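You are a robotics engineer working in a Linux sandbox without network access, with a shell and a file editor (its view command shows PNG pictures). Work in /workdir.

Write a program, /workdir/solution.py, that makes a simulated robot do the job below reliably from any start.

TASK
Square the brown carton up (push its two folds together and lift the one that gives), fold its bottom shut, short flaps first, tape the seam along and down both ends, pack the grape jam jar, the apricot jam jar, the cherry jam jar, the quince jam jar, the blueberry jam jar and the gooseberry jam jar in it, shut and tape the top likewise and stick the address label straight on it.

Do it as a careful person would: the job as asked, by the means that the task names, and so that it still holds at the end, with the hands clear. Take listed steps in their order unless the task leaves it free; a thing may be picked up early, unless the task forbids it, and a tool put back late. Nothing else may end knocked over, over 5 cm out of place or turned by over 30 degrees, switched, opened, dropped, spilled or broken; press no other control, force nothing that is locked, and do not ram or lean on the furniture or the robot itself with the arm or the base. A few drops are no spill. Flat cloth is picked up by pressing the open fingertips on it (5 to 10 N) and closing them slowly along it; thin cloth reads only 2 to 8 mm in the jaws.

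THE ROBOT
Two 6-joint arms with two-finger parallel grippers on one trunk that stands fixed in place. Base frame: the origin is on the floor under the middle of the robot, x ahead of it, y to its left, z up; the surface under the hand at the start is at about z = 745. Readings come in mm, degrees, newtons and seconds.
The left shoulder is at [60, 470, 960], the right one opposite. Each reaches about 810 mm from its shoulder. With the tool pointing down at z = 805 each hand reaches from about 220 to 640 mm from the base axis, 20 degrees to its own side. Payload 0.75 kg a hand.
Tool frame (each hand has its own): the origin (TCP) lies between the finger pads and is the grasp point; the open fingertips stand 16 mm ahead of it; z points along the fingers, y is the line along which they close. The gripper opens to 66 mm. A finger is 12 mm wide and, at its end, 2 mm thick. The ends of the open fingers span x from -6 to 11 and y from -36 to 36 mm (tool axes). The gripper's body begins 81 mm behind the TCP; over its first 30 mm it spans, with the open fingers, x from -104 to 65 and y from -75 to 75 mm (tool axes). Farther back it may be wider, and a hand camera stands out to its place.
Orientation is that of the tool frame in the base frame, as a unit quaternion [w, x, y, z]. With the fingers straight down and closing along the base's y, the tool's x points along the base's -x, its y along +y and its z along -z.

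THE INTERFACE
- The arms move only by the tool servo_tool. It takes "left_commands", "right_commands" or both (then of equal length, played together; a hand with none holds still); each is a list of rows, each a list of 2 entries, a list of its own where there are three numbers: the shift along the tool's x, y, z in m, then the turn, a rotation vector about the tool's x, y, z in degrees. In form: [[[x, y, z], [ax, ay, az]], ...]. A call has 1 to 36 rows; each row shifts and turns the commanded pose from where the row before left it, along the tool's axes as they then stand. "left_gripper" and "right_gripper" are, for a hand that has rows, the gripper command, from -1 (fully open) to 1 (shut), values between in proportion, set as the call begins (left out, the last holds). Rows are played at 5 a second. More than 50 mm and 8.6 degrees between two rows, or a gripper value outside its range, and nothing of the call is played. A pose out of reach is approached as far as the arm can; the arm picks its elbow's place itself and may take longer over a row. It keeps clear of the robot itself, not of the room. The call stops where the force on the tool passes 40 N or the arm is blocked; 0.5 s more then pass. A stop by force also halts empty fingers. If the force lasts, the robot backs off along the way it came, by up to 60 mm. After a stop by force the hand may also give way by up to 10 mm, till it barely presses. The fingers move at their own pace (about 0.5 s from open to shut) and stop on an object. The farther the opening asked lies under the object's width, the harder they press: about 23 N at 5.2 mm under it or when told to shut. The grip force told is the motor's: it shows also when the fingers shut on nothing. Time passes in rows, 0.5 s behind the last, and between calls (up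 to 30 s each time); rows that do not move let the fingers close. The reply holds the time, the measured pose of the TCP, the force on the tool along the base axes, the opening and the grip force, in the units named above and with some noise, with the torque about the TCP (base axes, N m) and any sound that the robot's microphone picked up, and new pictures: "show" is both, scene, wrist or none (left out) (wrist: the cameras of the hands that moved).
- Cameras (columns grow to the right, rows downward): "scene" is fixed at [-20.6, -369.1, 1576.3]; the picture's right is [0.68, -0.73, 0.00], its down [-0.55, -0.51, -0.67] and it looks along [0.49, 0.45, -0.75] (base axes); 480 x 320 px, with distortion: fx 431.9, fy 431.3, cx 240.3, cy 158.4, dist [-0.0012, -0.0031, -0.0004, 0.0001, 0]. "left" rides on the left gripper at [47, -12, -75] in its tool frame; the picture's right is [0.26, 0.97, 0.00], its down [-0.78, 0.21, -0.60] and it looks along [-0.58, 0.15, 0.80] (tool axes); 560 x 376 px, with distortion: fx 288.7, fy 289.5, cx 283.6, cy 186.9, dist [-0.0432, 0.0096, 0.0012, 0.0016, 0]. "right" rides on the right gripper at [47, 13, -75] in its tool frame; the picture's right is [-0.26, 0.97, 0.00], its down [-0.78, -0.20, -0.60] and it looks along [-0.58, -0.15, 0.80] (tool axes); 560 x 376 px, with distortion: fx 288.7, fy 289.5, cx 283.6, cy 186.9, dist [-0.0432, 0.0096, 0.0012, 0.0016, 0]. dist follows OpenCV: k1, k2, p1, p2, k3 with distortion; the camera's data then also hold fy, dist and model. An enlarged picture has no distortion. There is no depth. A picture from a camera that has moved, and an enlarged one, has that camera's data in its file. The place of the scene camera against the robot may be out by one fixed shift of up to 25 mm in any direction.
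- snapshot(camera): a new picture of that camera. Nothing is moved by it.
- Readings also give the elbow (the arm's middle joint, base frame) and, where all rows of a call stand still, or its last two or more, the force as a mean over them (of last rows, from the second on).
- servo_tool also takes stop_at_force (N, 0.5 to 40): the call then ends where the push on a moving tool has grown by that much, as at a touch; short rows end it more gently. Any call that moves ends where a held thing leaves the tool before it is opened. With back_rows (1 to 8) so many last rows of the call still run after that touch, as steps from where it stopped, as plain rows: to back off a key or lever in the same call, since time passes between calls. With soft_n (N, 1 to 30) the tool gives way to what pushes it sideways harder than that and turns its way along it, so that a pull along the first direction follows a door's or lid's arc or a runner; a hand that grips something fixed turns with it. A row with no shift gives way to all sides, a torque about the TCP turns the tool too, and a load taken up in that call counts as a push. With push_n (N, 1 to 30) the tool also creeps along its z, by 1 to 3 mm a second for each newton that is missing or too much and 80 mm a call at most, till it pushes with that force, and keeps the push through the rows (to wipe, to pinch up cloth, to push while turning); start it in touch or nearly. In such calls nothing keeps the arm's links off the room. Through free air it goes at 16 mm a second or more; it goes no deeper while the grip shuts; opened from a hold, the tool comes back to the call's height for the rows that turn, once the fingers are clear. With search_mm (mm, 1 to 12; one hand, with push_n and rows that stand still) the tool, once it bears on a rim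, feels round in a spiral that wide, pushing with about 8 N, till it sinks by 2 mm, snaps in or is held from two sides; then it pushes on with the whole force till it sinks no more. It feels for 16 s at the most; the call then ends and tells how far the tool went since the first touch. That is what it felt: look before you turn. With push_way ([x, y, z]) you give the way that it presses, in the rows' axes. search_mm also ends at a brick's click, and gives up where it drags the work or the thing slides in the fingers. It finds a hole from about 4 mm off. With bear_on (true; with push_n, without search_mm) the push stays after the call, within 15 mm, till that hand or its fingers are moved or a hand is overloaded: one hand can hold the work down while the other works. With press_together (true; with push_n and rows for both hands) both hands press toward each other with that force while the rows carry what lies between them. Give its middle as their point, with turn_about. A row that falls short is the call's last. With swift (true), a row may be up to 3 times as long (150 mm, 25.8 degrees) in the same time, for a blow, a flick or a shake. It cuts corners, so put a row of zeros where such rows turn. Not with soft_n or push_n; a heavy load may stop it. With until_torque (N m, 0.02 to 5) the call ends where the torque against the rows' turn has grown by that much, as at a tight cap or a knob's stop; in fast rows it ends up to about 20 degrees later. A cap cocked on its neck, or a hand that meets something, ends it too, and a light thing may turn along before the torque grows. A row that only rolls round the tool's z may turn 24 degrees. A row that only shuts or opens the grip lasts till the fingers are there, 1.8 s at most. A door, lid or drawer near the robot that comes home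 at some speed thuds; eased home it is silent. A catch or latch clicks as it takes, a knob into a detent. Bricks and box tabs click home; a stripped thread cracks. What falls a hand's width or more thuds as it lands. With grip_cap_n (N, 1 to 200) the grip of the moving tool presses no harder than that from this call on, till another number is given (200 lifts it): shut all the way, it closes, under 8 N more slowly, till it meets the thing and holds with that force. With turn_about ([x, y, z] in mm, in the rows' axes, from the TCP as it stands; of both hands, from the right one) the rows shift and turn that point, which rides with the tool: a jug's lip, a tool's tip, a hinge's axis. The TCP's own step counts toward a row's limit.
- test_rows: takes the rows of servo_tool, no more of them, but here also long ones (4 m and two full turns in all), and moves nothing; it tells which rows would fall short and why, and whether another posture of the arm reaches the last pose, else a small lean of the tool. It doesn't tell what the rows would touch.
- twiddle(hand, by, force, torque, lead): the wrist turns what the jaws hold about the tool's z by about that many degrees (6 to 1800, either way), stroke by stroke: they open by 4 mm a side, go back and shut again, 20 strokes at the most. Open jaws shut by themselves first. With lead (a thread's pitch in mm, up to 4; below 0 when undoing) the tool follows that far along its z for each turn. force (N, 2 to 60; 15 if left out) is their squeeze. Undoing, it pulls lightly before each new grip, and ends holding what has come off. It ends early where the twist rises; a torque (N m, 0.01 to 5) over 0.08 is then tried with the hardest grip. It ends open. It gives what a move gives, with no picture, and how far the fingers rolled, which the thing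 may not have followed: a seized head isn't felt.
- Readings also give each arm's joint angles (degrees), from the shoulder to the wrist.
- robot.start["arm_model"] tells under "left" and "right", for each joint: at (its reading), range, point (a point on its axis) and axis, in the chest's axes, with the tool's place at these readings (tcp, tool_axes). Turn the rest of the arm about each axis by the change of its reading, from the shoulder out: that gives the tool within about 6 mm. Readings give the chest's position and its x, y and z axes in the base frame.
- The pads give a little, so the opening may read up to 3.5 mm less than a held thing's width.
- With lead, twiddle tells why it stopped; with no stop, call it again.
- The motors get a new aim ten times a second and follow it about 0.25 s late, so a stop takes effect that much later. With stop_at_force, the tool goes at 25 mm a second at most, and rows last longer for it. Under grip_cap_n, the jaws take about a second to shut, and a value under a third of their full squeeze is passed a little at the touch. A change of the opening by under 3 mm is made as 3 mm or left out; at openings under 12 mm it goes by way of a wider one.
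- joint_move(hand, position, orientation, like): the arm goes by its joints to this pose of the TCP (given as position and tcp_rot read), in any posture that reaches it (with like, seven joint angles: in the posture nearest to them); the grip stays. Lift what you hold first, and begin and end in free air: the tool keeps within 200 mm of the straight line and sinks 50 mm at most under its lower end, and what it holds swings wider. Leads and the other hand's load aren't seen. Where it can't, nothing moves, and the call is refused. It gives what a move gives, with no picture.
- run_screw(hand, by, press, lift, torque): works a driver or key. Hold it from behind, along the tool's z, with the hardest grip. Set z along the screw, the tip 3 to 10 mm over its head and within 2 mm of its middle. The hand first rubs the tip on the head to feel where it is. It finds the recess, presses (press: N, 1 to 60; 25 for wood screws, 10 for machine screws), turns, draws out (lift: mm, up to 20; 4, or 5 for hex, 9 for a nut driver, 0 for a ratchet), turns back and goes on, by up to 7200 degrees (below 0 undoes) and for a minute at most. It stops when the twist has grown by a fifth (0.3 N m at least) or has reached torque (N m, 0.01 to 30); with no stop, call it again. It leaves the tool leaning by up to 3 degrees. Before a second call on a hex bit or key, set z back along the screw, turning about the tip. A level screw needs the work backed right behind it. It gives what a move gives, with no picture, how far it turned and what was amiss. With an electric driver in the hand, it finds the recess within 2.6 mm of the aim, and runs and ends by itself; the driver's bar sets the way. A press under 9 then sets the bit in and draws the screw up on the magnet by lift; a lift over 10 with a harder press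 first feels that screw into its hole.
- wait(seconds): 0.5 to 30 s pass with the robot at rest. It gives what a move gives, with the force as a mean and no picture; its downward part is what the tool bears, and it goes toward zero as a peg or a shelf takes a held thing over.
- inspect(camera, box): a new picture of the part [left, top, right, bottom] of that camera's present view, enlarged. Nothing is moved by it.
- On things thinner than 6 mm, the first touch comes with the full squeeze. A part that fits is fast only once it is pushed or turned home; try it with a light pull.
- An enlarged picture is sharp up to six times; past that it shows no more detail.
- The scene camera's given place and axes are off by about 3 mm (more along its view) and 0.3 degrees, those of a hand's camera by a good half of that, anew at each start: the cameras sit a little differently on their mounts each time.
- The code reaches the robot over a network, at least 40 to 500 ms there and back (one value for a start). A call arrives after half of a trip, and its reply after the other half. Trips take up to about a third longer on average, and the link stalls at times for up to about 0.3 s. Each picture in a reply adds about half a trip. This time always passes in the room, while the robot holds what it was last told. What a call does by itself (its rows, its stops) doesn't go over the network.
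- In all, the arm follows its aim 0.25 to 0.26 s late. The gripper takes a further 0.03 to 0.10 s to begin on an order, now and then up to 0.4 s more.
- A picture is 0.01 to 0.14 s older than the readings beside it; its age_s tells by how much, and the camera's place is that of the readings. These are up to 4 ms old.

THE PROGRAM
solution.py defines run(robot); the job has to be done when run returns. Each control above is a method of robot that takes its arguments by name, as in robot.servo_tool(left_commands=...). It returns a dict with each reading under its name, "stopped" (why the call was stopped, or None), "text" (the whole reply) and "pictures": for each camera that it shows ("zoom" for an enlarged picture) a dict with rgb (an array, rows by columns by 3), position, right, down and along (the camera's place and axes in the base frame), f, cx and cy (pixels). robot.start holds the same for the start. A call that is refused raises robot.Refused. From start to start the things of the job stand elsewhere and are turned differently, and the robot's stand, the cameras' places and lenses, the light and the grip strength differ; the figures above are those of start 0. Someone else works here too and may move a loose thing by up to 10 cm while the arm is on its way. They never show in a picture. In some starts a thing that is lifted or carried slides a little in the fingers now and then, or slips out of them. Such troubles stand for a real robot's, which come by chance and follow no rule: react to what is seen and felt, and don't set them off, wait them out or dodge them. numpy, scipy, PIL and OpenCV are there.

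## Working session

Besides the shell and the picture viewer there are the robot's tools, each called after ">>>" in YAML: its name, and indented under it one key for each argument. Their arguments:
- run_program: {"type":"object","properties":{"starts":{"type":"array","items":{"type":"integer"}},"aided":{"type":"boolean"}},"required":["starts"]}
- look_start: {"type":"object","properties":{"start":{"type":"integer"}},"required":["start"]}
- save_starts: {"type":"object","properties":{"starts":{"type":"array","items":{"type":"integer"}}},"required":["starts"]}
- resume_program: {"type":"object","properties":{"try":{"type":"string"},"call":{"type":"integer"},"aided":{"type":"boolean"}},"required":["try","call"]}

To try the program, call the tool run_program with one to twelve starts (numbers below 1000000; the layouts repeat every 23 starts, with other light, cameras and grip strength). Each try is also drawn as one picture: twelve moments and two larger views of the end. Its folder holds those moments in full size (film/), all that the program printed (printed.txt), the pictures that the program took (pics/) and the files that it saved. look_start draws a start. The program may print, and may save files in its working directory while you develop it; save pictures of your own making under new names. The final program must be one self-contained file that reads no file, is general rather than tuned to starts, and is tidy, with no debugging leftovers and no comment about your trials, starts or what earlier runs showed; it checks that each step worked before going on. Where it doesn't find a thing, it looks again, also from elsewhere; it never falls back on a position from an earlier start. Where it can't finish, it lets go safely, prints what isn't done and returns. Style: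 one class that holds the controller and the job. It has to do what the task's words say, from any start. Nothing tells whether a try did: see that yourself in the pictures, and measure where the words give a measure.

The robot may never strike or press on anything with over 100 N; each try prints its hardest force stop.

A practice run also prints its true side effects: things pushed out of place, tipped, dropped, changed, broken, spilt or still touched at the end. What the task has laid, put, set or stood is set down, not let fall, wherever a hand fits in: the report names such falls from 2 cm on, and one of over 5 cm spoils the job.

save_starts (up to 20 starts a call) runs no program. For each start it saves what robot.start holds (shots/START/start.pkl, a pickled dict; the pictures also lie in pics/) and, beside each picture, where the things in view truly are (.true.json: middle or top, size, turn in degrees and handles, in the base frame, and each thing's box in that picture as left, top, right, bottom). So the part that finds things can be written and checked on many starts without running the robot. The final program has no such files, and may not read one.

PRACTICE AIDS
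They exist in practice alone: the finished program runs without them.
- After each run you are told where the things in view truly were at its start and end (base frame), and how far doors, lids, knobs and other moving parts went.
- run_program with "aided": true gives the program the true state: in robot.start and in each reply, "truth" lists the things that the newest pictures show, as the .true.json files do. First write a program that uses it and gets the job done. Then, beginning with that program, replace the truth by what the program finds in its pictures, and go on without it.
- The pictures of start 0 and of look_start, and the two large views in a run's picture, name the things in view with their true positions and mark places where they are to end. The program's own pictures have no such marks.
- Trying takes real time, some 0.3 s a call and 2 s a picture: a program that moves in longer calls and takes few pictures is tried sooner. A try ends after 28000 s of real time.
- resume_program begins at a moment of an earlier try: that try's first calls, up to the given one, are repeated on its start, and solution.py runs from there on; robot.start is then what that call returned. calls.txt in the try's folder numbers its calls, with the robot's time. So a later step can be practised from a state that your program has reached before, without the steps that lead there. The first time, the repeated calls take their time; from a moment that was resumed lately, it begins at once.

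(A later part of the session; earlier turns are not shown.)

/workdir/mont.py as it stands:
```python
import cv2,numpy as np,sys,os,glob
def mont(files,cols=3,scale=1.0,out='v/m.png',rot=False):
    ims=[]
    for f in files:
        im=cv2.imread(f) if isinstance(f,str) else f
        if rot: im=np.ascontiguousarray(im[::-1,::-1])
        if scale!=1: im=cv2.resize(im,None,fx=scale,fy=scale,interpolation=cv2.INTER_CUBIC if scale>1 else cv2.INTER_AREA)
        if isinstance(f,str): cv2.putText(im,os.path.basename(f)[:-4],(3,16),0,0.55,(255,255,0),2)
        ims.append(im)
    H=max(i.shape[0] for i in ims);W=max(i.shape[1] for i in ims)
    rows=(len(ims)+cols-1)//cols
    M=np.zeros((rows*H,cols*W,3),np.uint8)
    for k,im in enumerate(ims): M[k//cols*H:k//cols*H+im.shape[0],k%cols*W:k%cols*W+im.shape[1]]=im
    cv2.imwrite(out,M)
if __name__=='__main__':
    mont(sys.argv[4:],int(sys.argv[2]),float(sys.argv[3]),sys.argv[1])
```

View /workdir/v/a.png

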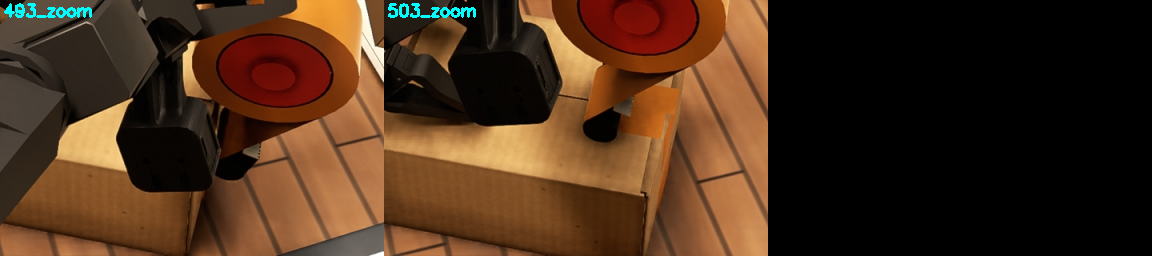

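```bash
cd /workdir && wc -l *.py && cat mk.sh show.sh
```

```text
    27 ana.py
   110 bot.py
    47 cal1.py
    24 cal2.py
    46 cal3.py
    43 cal4.py
    25 cal5.py
    17 cal6.py
    25 cal7.py
   566 core.py
   115 dev.py
    29 dry.py
    22 e1.py
    12 e10.py
    34 e11.py
    25 e12.py
    25 e13.py
    18 e14.py
    16 e15.py
    12 e16.py
    20 e17.py
    17 e18.py
    29 e19.py
    25 e2.py
    27 e20.py
    16 e21.py
    17 e22.py
    28 e23.py
    26 e24.py
    24 e25.py
    15 e26.py
    16 e27.py
    22 e28.py
    24 e29.py
     3 e3.py
    19 e30.py
    16 e31.py
    33 e32.py
    16 e33.py
     8 e34.py
     7 e35.py
     4 e36.py
     9 e37.py
    16 e38.py
    13 e39.py
    22 e4.py
    21 e40.py
    20 e41.py
    26 e42.py
    11 e43.py
     8 e44.py
    28 e5.py
    12 e6.py
     6 e7.py
    23 e8.py
     8 e9.py
    27 fitk.py
    95 gun.py
    45 kin.py
    22 lay.py
    16 mont.py
    23 mosaic.py
     5 savecal.py
   160 sk.py
   944 solution.py
    17 t1.py
    11 t2.py
    26 t3.py
     9 t4.py
     9 t5.py
    20 t6.py
    30 t7.py
    11 t8.py
  3343 total
#!/bin/sh
cd /workdir; (sed '/^def run(robot)/,$d' core.py; cat dev.py "$@") > solution.py; python3 -m py_compile solution.py
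#!/bin/sh
# show.sh [cols] [scale] [glob]
rm -f /workdir/v/a.png; D=$(ls -dt /workdir/runs/* | head -1); echo $D; date +%H:%M; cut -c1-250 $D/log.txt | sed 's/ w \[[^]]*\]//; s/ rms 0.[0-9]//' | grep -v "${X:-zzzz}" | tail -${N:-60}; python3 /workdir/mont.py /workdir/v/a.png ${1:-3} ${2:-1} $(ls $D/pics/${3:-*zoom}.png 2>/dev/null| grep -v /000_ | tail -${K:-12}) 2>/dev/null
```

```bash
cd /workdir && cat core.py
```

```text
"""Set up a flat carton, pack six jam jars in it, tape it shut and label it."""
import itertools

import cv2
import numpy as np
from scipy.optimize import least_squares
from scipy.spatial.transform import Rotation

HANDS = ("left", "right")
EX, EY, EZ = np.eye(3)
TABLE = 745.0

# The arm: its six joints leave out the third reading, which never moves.
SIDE = {"left": -1, "right": 1}
SHOULDER = {"left": np.array([60, 470, 960.0]), "right": np.array([60, -470, 960.0])}
LIMITS = np.array([[-175, 175], [-104, 70], [2, 178], [-175, 175], [-105, 126], [-175, 175.0]])
UPPER_ARM, FOREARM, HAND, ELBOW_BEND = 305.94, 300.0, 199.7, 11.31
FRICTION = np.array([0.245, 0.19, 0.41, 0.09, 0.09, 0.26])
FRICTION_OF_LOAD = np.array([0, 0.37, 0, 0, 0, 0])
SOFTNESS = np.array([0.65, 0.169, 0.144, 0.58, 0.412, 0.93])
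LEVERS = np.array([8, 8, 6, 3, 3.5, 0.8])
TIP = np.array([3, 0, 16.0])
NO_LOAD = 0.0, np.zeros(3)

# The carton's half sizes outside, and its board.
LONG, SHORT, HIGH, BOARD = 103.5, 73.5, 48.5, 3.5


def vec(*a):
    return np.array(a, float)


def unit(v):
    return np.asarray(v, float) / np.linalg.norm(v)


def rot(axis, degrees):
    return cv2.Rodrigues(np.asarray(axis, float) * np.radians(degrees))[0]


def rotvec(R):
    return Rotation.from_matrix(R).as_rotvec(degrees=True)


def cos(degrees):
    return np.cos(np.radians(degrees))


def sin(degrees):
    return np.sin(np.radians(degrees))


def wrap(degrees):
    return (degrees + 180) % 360 - 180


def frame(z, x=None, y=None):
    """Axes with the given z, and x or y as near as may be to the one given."""
    z = unit(z)
    if x is None:
        x = np.cross(y, z)
    x = unit(x - z * (z @ x))
    return np.c_[x, np.cross(z, x), z]


def down(yaw=0.0, pitch=0.0, roll=0.0):
    """Tool axes with the fingers down; a negative pitch leans them toward the yaw's way."""
    return rot(EZ, yaw) @ rot(EY, pitch) @ rot(EX, roll) @ np.diag([-1.0, 1, -1])


def chain(hand, q):
    """Elbow, wrist, tool axes and joint axes at these joint angles."""
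    s = SIDE[hand]
    R1 = rot(EZ, s * q[0])
    R3 = R1 @ rot(EY, q[1] + q[2])
    R4 = R3 @ rot(EZ, s * q[3])
    R = R4 @ rot(EY, q[4]) @ rot(EZ, s * q[5])
    elbow = SHOULDER[hand] + R1 @ rot(EY, q[1] + ELBOW_BEND) @ EZ * UPPER_ARM
    axes = np.array([s * EZ, R1[:, 1], R1[:, 1], s * R3[:, 2], R4[:, 1], s * R[:, 2]])
    return elbow, elbow + R3[:, 2] * FOREARM, R, axes


def fk(hand, q):
    _, wrist, R, _ = chain(hand, q)
    return wrist + R[:, 2] * HAND, R


def ik(hand, p, R, near=None, flip=0):
    """Joint angles for a pose: those nearest to `near`, else with the given wrist flip."""
    s = SIDE[hand]
    w = p - R[:, 2] * HAND - SHOULDER[hand]
    d = np.linalg.norm(w)
    if not 60 < d < UPPER_ARM + FOREARM - 1:
        return None
    q1 = np.degrees(np.arctan2(w[1], w[0]))
    lift = np.degrees(np.arccos((UPPER_ARM**2 + d * d - FOREARM**2) / (2 * UPPER_ARM * d)))
    bend = np.degrees(np.arccos((UPPER_ARM**2 + FOREARM**2 - d * d) / (2 * UPPER_ARM * FOREARM)))
    q2 = np.degrees(np.arctan2(np.hypot(w[0], w[1]), w[2])) - lift - ELBOW_BEND
    q3 = 180 - bend + ELBOW_BEND
    M = (rot(EZ, q1) @ rot(EY, q2 + q3)).T @ R
    q4, q6 = np.degrees([np.arctan2(M[1, 2], M[0, 2]), np.arctan2(M[2, 1], -M[2, 0])])
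    q5 = np.degrees(np.arccos(np.clip(M[2, 2], -1, 1)))
    both = [vec(s * q1, q2, q3, s * q4, q5, s * q6),
            vec(s * q1, q2, q3, s * wrap(q4 + 180), -q5, s * wrap(q6 + 180))]
    if near is None:
        return both[flip]
    return min((near + wrap(q - near) for q in both), key=lambda q: abs(q - near).sum())


def margin(q):
    """Degrees left to the nearest joint limit."""
    return -999.0 if q is None else min((q - LIMITS[:, 0]).min(), (LIMITS[:, 1] - q).min())


def sag(hand, q, load, push):
    """Degrees by which each joint gives way to gravity and to the tool's push.

    The load is a mass and its place in the tool; the push is a force in the base frame and its place in the tool.
    """
    elbow, wrist, R, axes = chain(hand, q)
    shoulder, weight = SHOULDER[hand], -9.81 * EZ
    forces = [((shoulder + elbow) / 2, 0.55 * weight), ((elbow + wrist) / 2, 0.78 * weight),
              (wrist + R @ vec(-9, 0, 95), 0.87 * weight), (wrist + R @ (load[1] + HAND * EZ), load[0] * weight),
              (wrist + R @ (push[3:] + HAND * EZ), -push[:3])]
    places, forces = np.array(forces).transpose(1, 0, 2)
    pivots = zip([shoulder] * 2 + [elbow] + [wrist] * 3, (0, 0, 1, 2, 2, 2), axes)
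    return SOFTNESS * [np.cross(places[k:] - pivot, forces[k:]).sum(0) @ axis for pivot, k, axis in pivots] / 1000


def carton_boxes(middle, axes, bottom=70.0, top=70.0):
    """The carton with its flaps standing out by so much; its x is the long way and its z goes to the top."""
    return [block((-LONG, -SHORT, -HIGH - bottom), (LONG, SHORT, HIGH + top), middle, axes)]


def block(low, high, place=(0, 0, 0), axes=np.eye(3)):
    """A box from corner to corner in the given frame, as its middle, axes and half sizes."""
    low, high = vec(*low), vec(*high)
    return place + axes @ (low + high) / 2, axes, abs(high - low) / 2


def skin(box, spacing=15.0):
    """Points all over the faces of a box."""
    middle, axes, half = box
    grid = np.stack(np.meshgrid(*[np.linspace(-1, 1, 2 + int(2 * h / spacing)) for h in half]), -1).reshape(-1, 3)
    return middle + (grid[abs(grid).max(1) == 1] * half) @ axes.T


def gaps(points, boxes):
    """Each point's distance from the nearest box; negative inside one."""
    out = np.full(len(points), 999.0)
    for middle, axes, half in boxes:
        d = abs((points - middle) @ axes) - half
        out = np.minimum(out, np.sqrt((np.maximum(d, 0) ** 2).sum(1)) + np.minimum(d.max(1), 0))
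    return out


# The gripper's body in the tool frame: rail, hand camera, depth camera and motor.
BODY = [block((-22, -75, -108), (22, 75, -81)), block((20, -28, -104), (65, 28, -76)),
        block((-104, -23, -147), (-40, 23, -103)), block((-42, -32, -200), (28, 32, -108))]
BODY_SKIN = np.concatenate([skin(box, 22) for box in BODY])
PLATFORM = block((-300, -700, 770), (188, 700, 845))


def finger_skin(width, start=0.0):
    """Points on the edges of both tapered fingers, from `start` mm behind their tips."""
    t = np.linspace(start, 90, 7)
    x, inner, outer = np.minimum(6 + 0.33 * t, 30), 0.09 * t, np.minimum(2 + 0.42 * t, 24)
    return np.concatenate([np.c_[TIP[0] + a * x, b * (width / 2 + y), TIP[2] - t]
                           for a in (-1, 1) for b in (-1, 1) for y in (inner, outer)])


def arm_shape(hand, q, width=66.0, start=0.0):
    """Points and radii that cover the gripper and the forearm."""
    elbow, wrist, R, _ = chain(hand, q)
    tool = wrist + (np.r_[BODY_SKIN, finger_skin(width, start)] + HAND * EZ) @ R.T
    links = np.linspace(wrist, elbow, 9)
    return np.r_[tool, links], np.r_[np.zeros(len(tool)), np.full(len(links), 42.0)]


def clearance(hand, q, boxes, width=66.0, start=0.0):
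    points, radii = arm_shape(hand, q, width, start)
    return (gaps(points, boxes) - radii).min()


def follow(hand, poses, q):
    """Joint angles along the poses, going on from q; None if one is out of reach."""
    out = []
    for p, R in poses:
        q = ik(hand, p, R, q)
        if q is None:
            return None
        out.append(q)
    return np.array(out)


def ease(hand, poses, boxes=(), width=66.0, start=0.0, q=None):
    """How well a path suits the arm (below 0: not at all), and its joint angles in the best posture."""
    best = -999.0, None
    for first in [q] if q is not None else [ik(hand, *poses[0], flip=f) for f in (0, 1)]:
        angles = None if first is None else follow(hand, poses, first)
        if angles is not None:
            value = min(2 * ((angles - LIMITS[:, 0]).min() - 6), 2 * ((LIMITS[:, 1] - angles).min() - 6),
                        2 * (abs(angles[:, 4]).min() - 10), 2 * (angles[:, 2].min() - 28))
            if value > best[0]:
                best = value, angles
    if best[0] > -20 and len(boxes):
        best = min([best[0]] + [clearance(hand, q, boxes, width, start) - 4 for q in best[1]]), best[1]
    return best


def arms_apart(q):
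    """Least distance between the two arms at these joint angles."""
    elbow, wrist, R, _ = chain("left", q["left"])
    p = wrist + HAND * R[:, 2]
    boxes = [(p + R @ middle, R, half) for middle, _, half in BODY]
    boxes += [block((-20, -45, -81), (20, 45, -20), p, R),
              block((-40, -40, -30), (40, 40, FOREARM), wrist, frame(elbow - wrist, x=EZ + 0.01))]
    return clearance("right", q["right"], boxes)


def project(view, points):
    """Pixels of base-frame points in a view; points behind the camera land far outside."""
    X = (np.asarray(points, float) - view["C"]) @ view["R"]
    z = np.maximum(X[..., 2], 1e-3)
    x, y = np.clip(X[..., 0] / z, -2, 2), np.clip(X[..., 1] / z, -2, 2)
    k1, k2, p1, p2, _ = view["dist"]
    r2 = x * x + y * y
    g = 1 + k1 * r2 + k2 * r2 * r2
    return np.stack([view["cx"] + view["f"] * (x * g + 2 * p1 * x * y + p2 * (r2 + 2 * x * x)),
                     view["cy"] + view["fy"] * (y * g + p1 * (r2 + 2 * y * y) + 2 * p2 * x * y)], -1)


def sample(image, pixels, nearest=False):
    """The image's values at an array of pixels; zero outside."""
    u = np.asarray(pixels, np.float32)
    flat = u if u.ndim == 3 else u.reshape(1, -1, 2)
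    out = cv2.remap(image, flat[..., 0], flat[..., 1], cv2.INTER_NEAREST if nearest else cv2.INTER_LINEAR)
    return out.reshape(u.shape[:-1] + image.shape[2:])


class Packer:
    """The controller of both arms, the camera work and the job."""

    def __init__(self, robot):
        self.robot = robot
        self.last = robot.start
        self.offset = {h: np.zeros(6) for h in HANDS}
        self.mount = {h: np.zeros(6) for h in HANDS}
        self.load = {h: NO_LOAD for h in HANDS}
        self.held = {h: () for h in HANDS}
        self.command, self.q, self.slack, self.push = {}, {}, {}, {}
        for hand in HANDS:
            self.resync(hand)

    # ------------------------------------------------------------------ arm control

    def call(self, tool, **arguments):
        reply = getattr(self.robot, tool)(**arguments)
        if "left_position" in reply:
            self.last = reply
        return reply

    def read_joints(self, hand):
        return np.delete(np.array(self.last[hand + "_joint angles"], float), 2)

    def read_pose(self, hand):
        w, x, y, z = self.last[hand + "_tcp_rot"]
        return vec(*self.last[hand + "_position"]), Rotation.from_quat([x, y, z, w]).as_matrix()

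    def measured(self, hand):
        """Where the tool truly is."""
        return fk(hand, self.read_joints(hand) + self.offset[hand])

    def aim(self, hand):
        """Where the tool was last meant to be."""
        return fk(hand, self.q[hand])

    def resync(self, hand):
        """Take the present pose as the commanded one, as the robot does after a stop."""
        self.command[hand] = self.read_pose(hand)
        self.q[hand] = self.read_joints(hand) + self.offset[hand]
        self.slack[hand], self.push[hand] = np.zeros(6), np.r_[0, 0, 0, TIP]

    def motor_pose(self, hand, q, slack):
        """The pose to command so that the soft joints come to q against gravity, friction and the push."""
        give = sag(hand, q, self.load[hand], self.push[hand])
        return fk(hand, q - give + (FRICTION + FRICTION_OF_LOAD * abs(give)) * slack - self.offset[hand])

    def line(self, start, waypoints, step=30.0, turn=6.0, about=(0, 0, 0)):
        """Poses along straight legs, on which the tool point `about` moves evenly."""
        (p0, R0), poses = start, []
        for p, R in waypoints:
            R = R0 if R is None else R
            v, a, b = rotvec(R0.T @ R), p0 + R0 @ about, p + R @ about
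            n = int(np.ceil(max(1, np.linalg.norm(p - p0) / step, np.linalg.norm(v) / turn)))
            for t in np.arange(1, n + 1) / n:
                Rt = R0 @ rot(v, t)
                poses.append((a + (b - a) * t - Rt @ about, Rt))
            p0, R0 = p, R
        return poses

    def track(self, hand, poses, q):
        """Joint angles along the poses, going on from q; None if one is out of reach."""
        out = []
        for p, R in poses:
            q = ik(hand, p, R, q)
            if q is None or margin(q - self.offset[hand]) < 1.5:
                return None
            out.append(q)
        return out

    def play(self, paths, grips=None, pushes=None, rest=2, show="none", **options):
        """Move the hands through their lists of poses together, and let them come to rest.

        On the way each hand's push goes over to the one given: a force and, if not the fingertips, its place.
        """
        count = max(len(poses) for poses in paths.values())
        plans = {}
        for hand, poses in paths.items():
            angles = self.track(hand, poses, self.q[hand])
            if angles is None:
                raise RuntimeError(f"the {hand} hand can't reach its place")
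            angles = [self.q[hand]] + angles
            angles += angles[-1:] * (count + rest - len(poses))
            slack, plans[hand], old = self.slack[hand], [], self.push[hand]
            new = np.r_[(pushes or {}).get(hand, old), TIP][:6]
            for k, (before, q) in enumerate(zip(angles, angles[1:])):
                slack = np.clip(slack + (q - before) / 0.15, -1, 1)
                plans[hand].append((q, slack, old + (new - old) * min(1, (k + 1) / count)))
            if rest:
                plans[hand].append((angles[-1], np.zeros(6), new))
        total = len(plans[hand])
        for first in range(0, total, 36):
            arguments = dict(options, show=show if first + 36 >= total else "none")
            for hand, plan in plans.items():
                rows = []
                for self.q[hand], self.slack[hand], self.push[hand] in plan[first:first + 36]:
                    (p0, R0), (p, R) = self.command[hand], self.motor_pose(hand, self.q[hand], self.slack[hand])
                    rows.append([(R0.T @ (p - p0) / 1000).tolist(), rotvec(R0.T @ R).tolist()])
                    self.command[hand] = p, R
                arguments[hand + "_commands"] = rows
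                if grips and hand in grips:
                    arguments[hand + "_gripper"] = float(1 - np.clip(grips[hand], 0, 66) / 33)
            reply = self.call("servo_tool", **arguments)
            short = [hand for hand in paths if f"{hand} hand out of reach" in reply["text"]]
            if reply["stopped"] or short:
                for hand in paths if reply["stopped"] else short:
                    self.resync(hand)
                break
        return reply

    def move(self, hand, *waypoints, step=30.0, turn=6.0, about=(0, 0, 0), grip=None, **options):
        poses = self.line(self.aim(hand), waypoints, step, turn, about)
        return self.play({hand: poses}, None if grip is None else {hand: grip}, **options)

    def shift(self, hand, by, **options):
        return self.move(hand, (self.aim(hand)[0] + by, None), **options)

    def grip(self, hand, width, **options):
        self.play({hand: [self.aim(hand)] * 2}, {hand: width}, **options)
        return self.last[hand + "_gripper_width"]

    def settle(self, hand, within=1.2):
        """In free air, close up on the aim."""
        for _ in range(5):
            if np.linalg.norm(self.measured(hand)[0] - self.aim(hand)[0]) < within:
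                return
            error = self.q[hand] - self.read_joints(hand) - self.offset[hand]
            self.slack[hand] = np.sign(error) * (abs(error) * LEVERS > within / 4)
            self.play({hand: [self.aim(hand)]})

    def swing(self, hand, q):
        """Go straight to these joint angles, by the joints."""
        self.push[hand] = np.r_[0, 0, 0, TIP]
        position, axes = self.motor_pose(hand, q, 0)
        x, y, z, w = Rotation.from_matrix(axes).as_quat().tolist()
        reply = self.call("joint_move", hand=hand, position=position.tolist(), orientation=[w, x, y, z],
                          like=np.insert(q - self.offset[hand], 2, 0).tolist())
        self.command[hand], self.q[hand], self.slack[hand] = (position, axes), q, np.zeros(6)
        if reply["stopped"]:
            self.resync(hand)
        return reply

    def room(self, hand, q, boxes):
        """Distance of the arm and its load from the boxes and from the other arm."""
        room = min(clearance(hand, q, boxes), arms_apart({**self.q, hand: q}))
        if len(self.held[hand]):
            p, R = fk(hand, q)
            room = min(room, gaps(p + self.held[hand] @ R.T, boxes).min())
        return room

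    def route(self, hand, goal):
        """Joint angles by way of which the arm gets to the goal through free air."""
        start, boxes = self.q[hand], self.obstacles()
        ends = [(q, self.room(hand, q, boxes)) for q in (start, goal)]

        def free(a, b):
            for q in np.linspace(a, b, 3 + int(abs(b - a).max() / 4))[1:-1]:
                need = min([30] + [room - 3 + 0.5 * abs(q - end).max() for end, room in ends])
                if self.room(hand, q, boxes) < need:
                    return False
            return True

        def exits(q):
            p, R = fk(hand, q)
            ways = [ik(hand, p + up * EZ - back * R[:, 2], R, q) for up, back in ((70, 0), (50, 50), (150, 0), (130, 80))]
            return [[]] + [[way] for way in ways if margin(way) > 6 and free(q, way)]

        random = np.random.default_rng(0)
        pairs = sorted(itertools.product(exits(start), exits(goal)), key=lambda pair: len(pair[0] + pair[1]))
        for attempt in range(len(pairs) + 400):
            out, back = pairs[attempt % len(pairs)]
            between = []
            if attempt >= len(pairs):
                share = random.random(6) if attempt % 2 else random.random()
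                q = start + (goal - start) * share + random.normal([0, -15, -10, 0, 0, 0], [15, 15, 15, 20, 20, 20])
                if margin(q) < 8 or abs(q[4]) < 12 or q[2] < 30:
                    continue
                between = [q]
            legs = (out or [start]) + between + (back or [goal])
            if all(free(a, b) for a, b in zip(legs, legs[1:])):
                return out + between + back + [goal]
        raise RuntimeError(f"the {hand} arm finds no free way")

    def travel(self, hand, goal):
        """Go through free air to these joint angles; a leg that is refused is halved."""
        legs = self.route(hand, goal)
        while legs:
            try:
                self.swing(hand, legs[0])
                legs.pop(0)
            except self.robot.Refused:
                if abs(legs[0] - self.q[hand]).max() < 8:
                    raise RuntimeError(f"the {hand} arm finds no free way") from None
                legs.insert(0, (legs[0] + self.q[hand]) / 2)

    def go(self, hand, *poses):
        """Travel to the first pose, in the posture that suits all of them best."""
        value, angles = ease(hand, self.line(poses[0], poses))
        if value < -10:
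            raise RuntimeError(f"the {hand} hand can't reach its place")
        self.travel(hand, angles[0])

    # ------------------------------------------------------------------ cameras

    def view(self, picture, hand=None):
        """A picture with its camera's data; a hand's camera is put where it truly is."""
        axes = np.array([picture["right"], picture["down"], picture["along"]], float).T
        view = {"rgb": picture["rgb"], "hand": hand, "f": picture["f"], "fy": picture.get("fy", picture["f"]),
                "cx": picture["cx"], "cy": picture["cy"], "dist": picture.get("dist", (0,) * 5),
                "C": vec(*picture["position"]), "R": Rotation.from_matrix(axes).as_matrix()}
        if hand:
            p, R = self.read_pose(hand)
            view["q"] = ik(hand, p, R, self.read_joints(hand))
            view["in_tool"] = (view["C"] - p) @ R, R.T @ view["R"]
            view["clear"] = self.clear_of_fingers(view["rgb"])
            view["C"], view["R"] = self.camera_pose(view, self.offset[hand], self.mount[hand])
        return view

    def camera_pose(self, view, offset, mount):
        p, R = fk(view["hand"], view["q"] + offset)
        place, axes = view["in_tool"]
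        return p + R @ (place + mount[:3]), R @ rot(mount[3:], 1) @ axes

    def clear_of_fingers(self, rgb):
        """Mask of a hand's picture without the large black shapes at its lower rim."""
        level = cv2.GaussianBlur(rgb.max(2), (0, 0), 1.5)
        dark = (level < 0.27 * np.percentile(level, 85)).astype(np.uint8)
        dark = cv2.morphologyEx(dark, cv2.MORPH_OPEN, np.ones((5, 5)))
        _, parts = cv2.connectedComponents(dark)
        rim = np.r_[parts[-1], parts[110:, 0], parts[110:, -1]]
        fingers = np.isin(parts, rim[rim > 0]).astype(np.uint8)
        return cv2.erode(1 - fingers, np.ones((7, 7)), borderValue=0)

    # ------------------------------------------------------------------ survey and calibration

    def survey(self):
        """Pictures of the whole table from both hands, in varied postures."""
        stations = [(330, 440, 1090, 0, 0), (470, 480, 1090, -45, 8), (400, 400, 1100, -100, 5),
                    (300, 330, 1060, -10, -12), (400, 260, 1080, 35, 12), (330, 190, 1050, 95, 0),
                    (370, 170, 1010, 125, 12), (300, 230, 1090, 60, -10)]
        views = [self.view(self.robot.start["pictures"][h], h) for h in HANDS]
        for k, (x, y, z, yaw, pitch) in enumerate(stations):
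            paths = {}
            for hand, s in SIDE.items():
                pose = vec(x, -s * y, z), down(s * yaw, pitch)
                paths[hand] = self.line(self.aim(hand), [pose], 36, 6.5)
            reply = self.play(paths, {h: 66 for h in HANDS}, show="wrist")
            views += [self.view(reply["pictures"][h], h) for h in HANDS]
        return views

    def table_features(self, view):
        """SIFT features of the view laid flat on the table: places, rays and descriptors."""
        cell, height = 1.25, TABLE + 5
        x, y = np.meshgrid(np.arange(170, 900, cell), np.arange(-750, 750, cell))
        plane = np.stack([x, y, np.full_like(x, height)], -1)
        pixels = project(view, plane)
        flat = sample(cv2.cvtColor(view["rgb"], cv2.COLOR_RGB2GRAY), pixels)
        mask = sample(cv2.erode(view["clear"], np.ones((7, 7))), pixels, nearest=True)
        mask[np.linalg.norm(plane - view["C"], axis=-1) > 2.0 * (view["C"][2] - TABLE)] = 0
        sift = cv2.SIFT_create(contrastThreshold=0.01, edgeThreshold=12)
        keys = {(round(k.pt[0]), round(k.pt[1])): k for k in sift.detect(flat, mask) if k.size > 3}
        for key in keys.values():
            key.angle = 0
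        keys, descriptors = sift.compute(flat, list(keys.values()))
        if len(keys) < 10:
            return None
        places = np.array([[170 + k.pt[0] * cell, -750 + k.pt[1] * cell, height] for k in keys])
        return places, (places - view["C"]) @ view["R"], np.sqrt(descriptors / descriptors.sum(1, keepdims=True))

    def match_features(self, one, other):
        distance = np.sqrt(np.maximum(2 - 2 * one[2] @ other[2].T, 0))
        distance[np.linalg.norm(one[0][:, None] - other[0], axis=2) > 95] = 2
        best, two = distance.argmin(1), np.partition(distance, 1, axis=1)
        mutual = distance.argmin(0)[best] == np.arange(len(best))
        i = np.flatnonzero(mutual & (two[:, 0] < np.minimum(0.85 * two[:, 1], 0.55)))
        if len(i) >= 10:
            _, inliers = cv2.findHomography(one[0][i, :2], other[0][best[i], :2], cv2.RANSAC, 2.5)
            if inliers is not None and inliers.sum() >= 10:
                i = i[inliers[:, 0] > 0][:80]
                return one[1][i], other[1][best[i]]
        return None

    def calibrate(self, views):
        """Find the joints' zero errors and the cameras' seats that make all views agree on the table."""
        features = [self.table_features(v) for v in views]
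        pairs, rays = [], []
        for a in range(len(views)):
            for b in range(a):
                found = features[a] and features[b] and self.match_features(features[a], features[b])
                if found:
                    pairs += [(a, b)] * len(found[0])
                    rays.append(np.stack(found, 1))
        if len(pairs) < 200:
            return False
        pairs, rays = np.array(pairs), np.concatenate(rays)
        spread = np.tile([1.5, 0.4, 0.4, 3, 3, 3, 1.7, 1.7, 1.7, 0.17, 0.17, 0.17], 2)

        def misfit(x):
            x = dict(zip(HANDS, x.reshape(2, 2, 6)))
            C, R = (np.array(a)[pairs] for a in zip(*[self.camera_pose(v, *x[v["hand"]]) for v in views]))
            ways = np.einsum("nkij,nkj->nki", R, rays)
            ways /= -ways[..., 2:]
            gap, parallax = (a[:, 0, :2] - a[:, 1, :2] for a in (C + ways * (C[..., 2:] - TABLE), ways))
            size = np.linalg.norm(parallax, axis=1) + 1e-6
            across = (gap[:, 0] * parallax[:, 1] - gap[:, 1] * parallax[:, 0]) / size
            along = (gap * parallax).sum(1) / size
            on_carton = along - 11.5 * size
            return np.r_[across, np.where(abs(on_carton) < 0.5 * abs(along), on_carton, along)]

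        x = np.ravel([(self.offset[h], self.mount[h]) for h in HANDS])
        for scale in (30, 15, 8, 4, 2, 1.5, 1, 1, 0.8, 0.8, 0.8, 0.8):
            r = misfit(x)
            J = np.array([misfit(x + d) - r for d in np.eye(24) * 1e-3]).T.clip(-0.05, 0.05) / 1e-3
            weight = 0.1 / (scale**2 + r * r)
            x = x - np.linalg.solve(J.T @ (J * weight[:, None]) + np.diag(spread**-2), J.T @ (weight * r) + x / spread**2)
        for hand, (offset, mount) in zip(HANDS, x.reshape(2, 2, 6)):
            self.q[hand] = self.q[hand] + offset - self.offset[hand]
            self.offset[hand], self.mount[hand] = offset, mount
        for view in views:
            view["C"], view["R"] = self.camera_pose(view, self.offset[view["hand"]], self.mount[view["hand"]])
        self.note("calibrated", len(pairs), np.median(abs(misfit(x))), x.reshape(2, 12).round(2).tolist())
        return np.median(abs(misfit(x))) < 1.2

    def note(self, *words):
        pass
```

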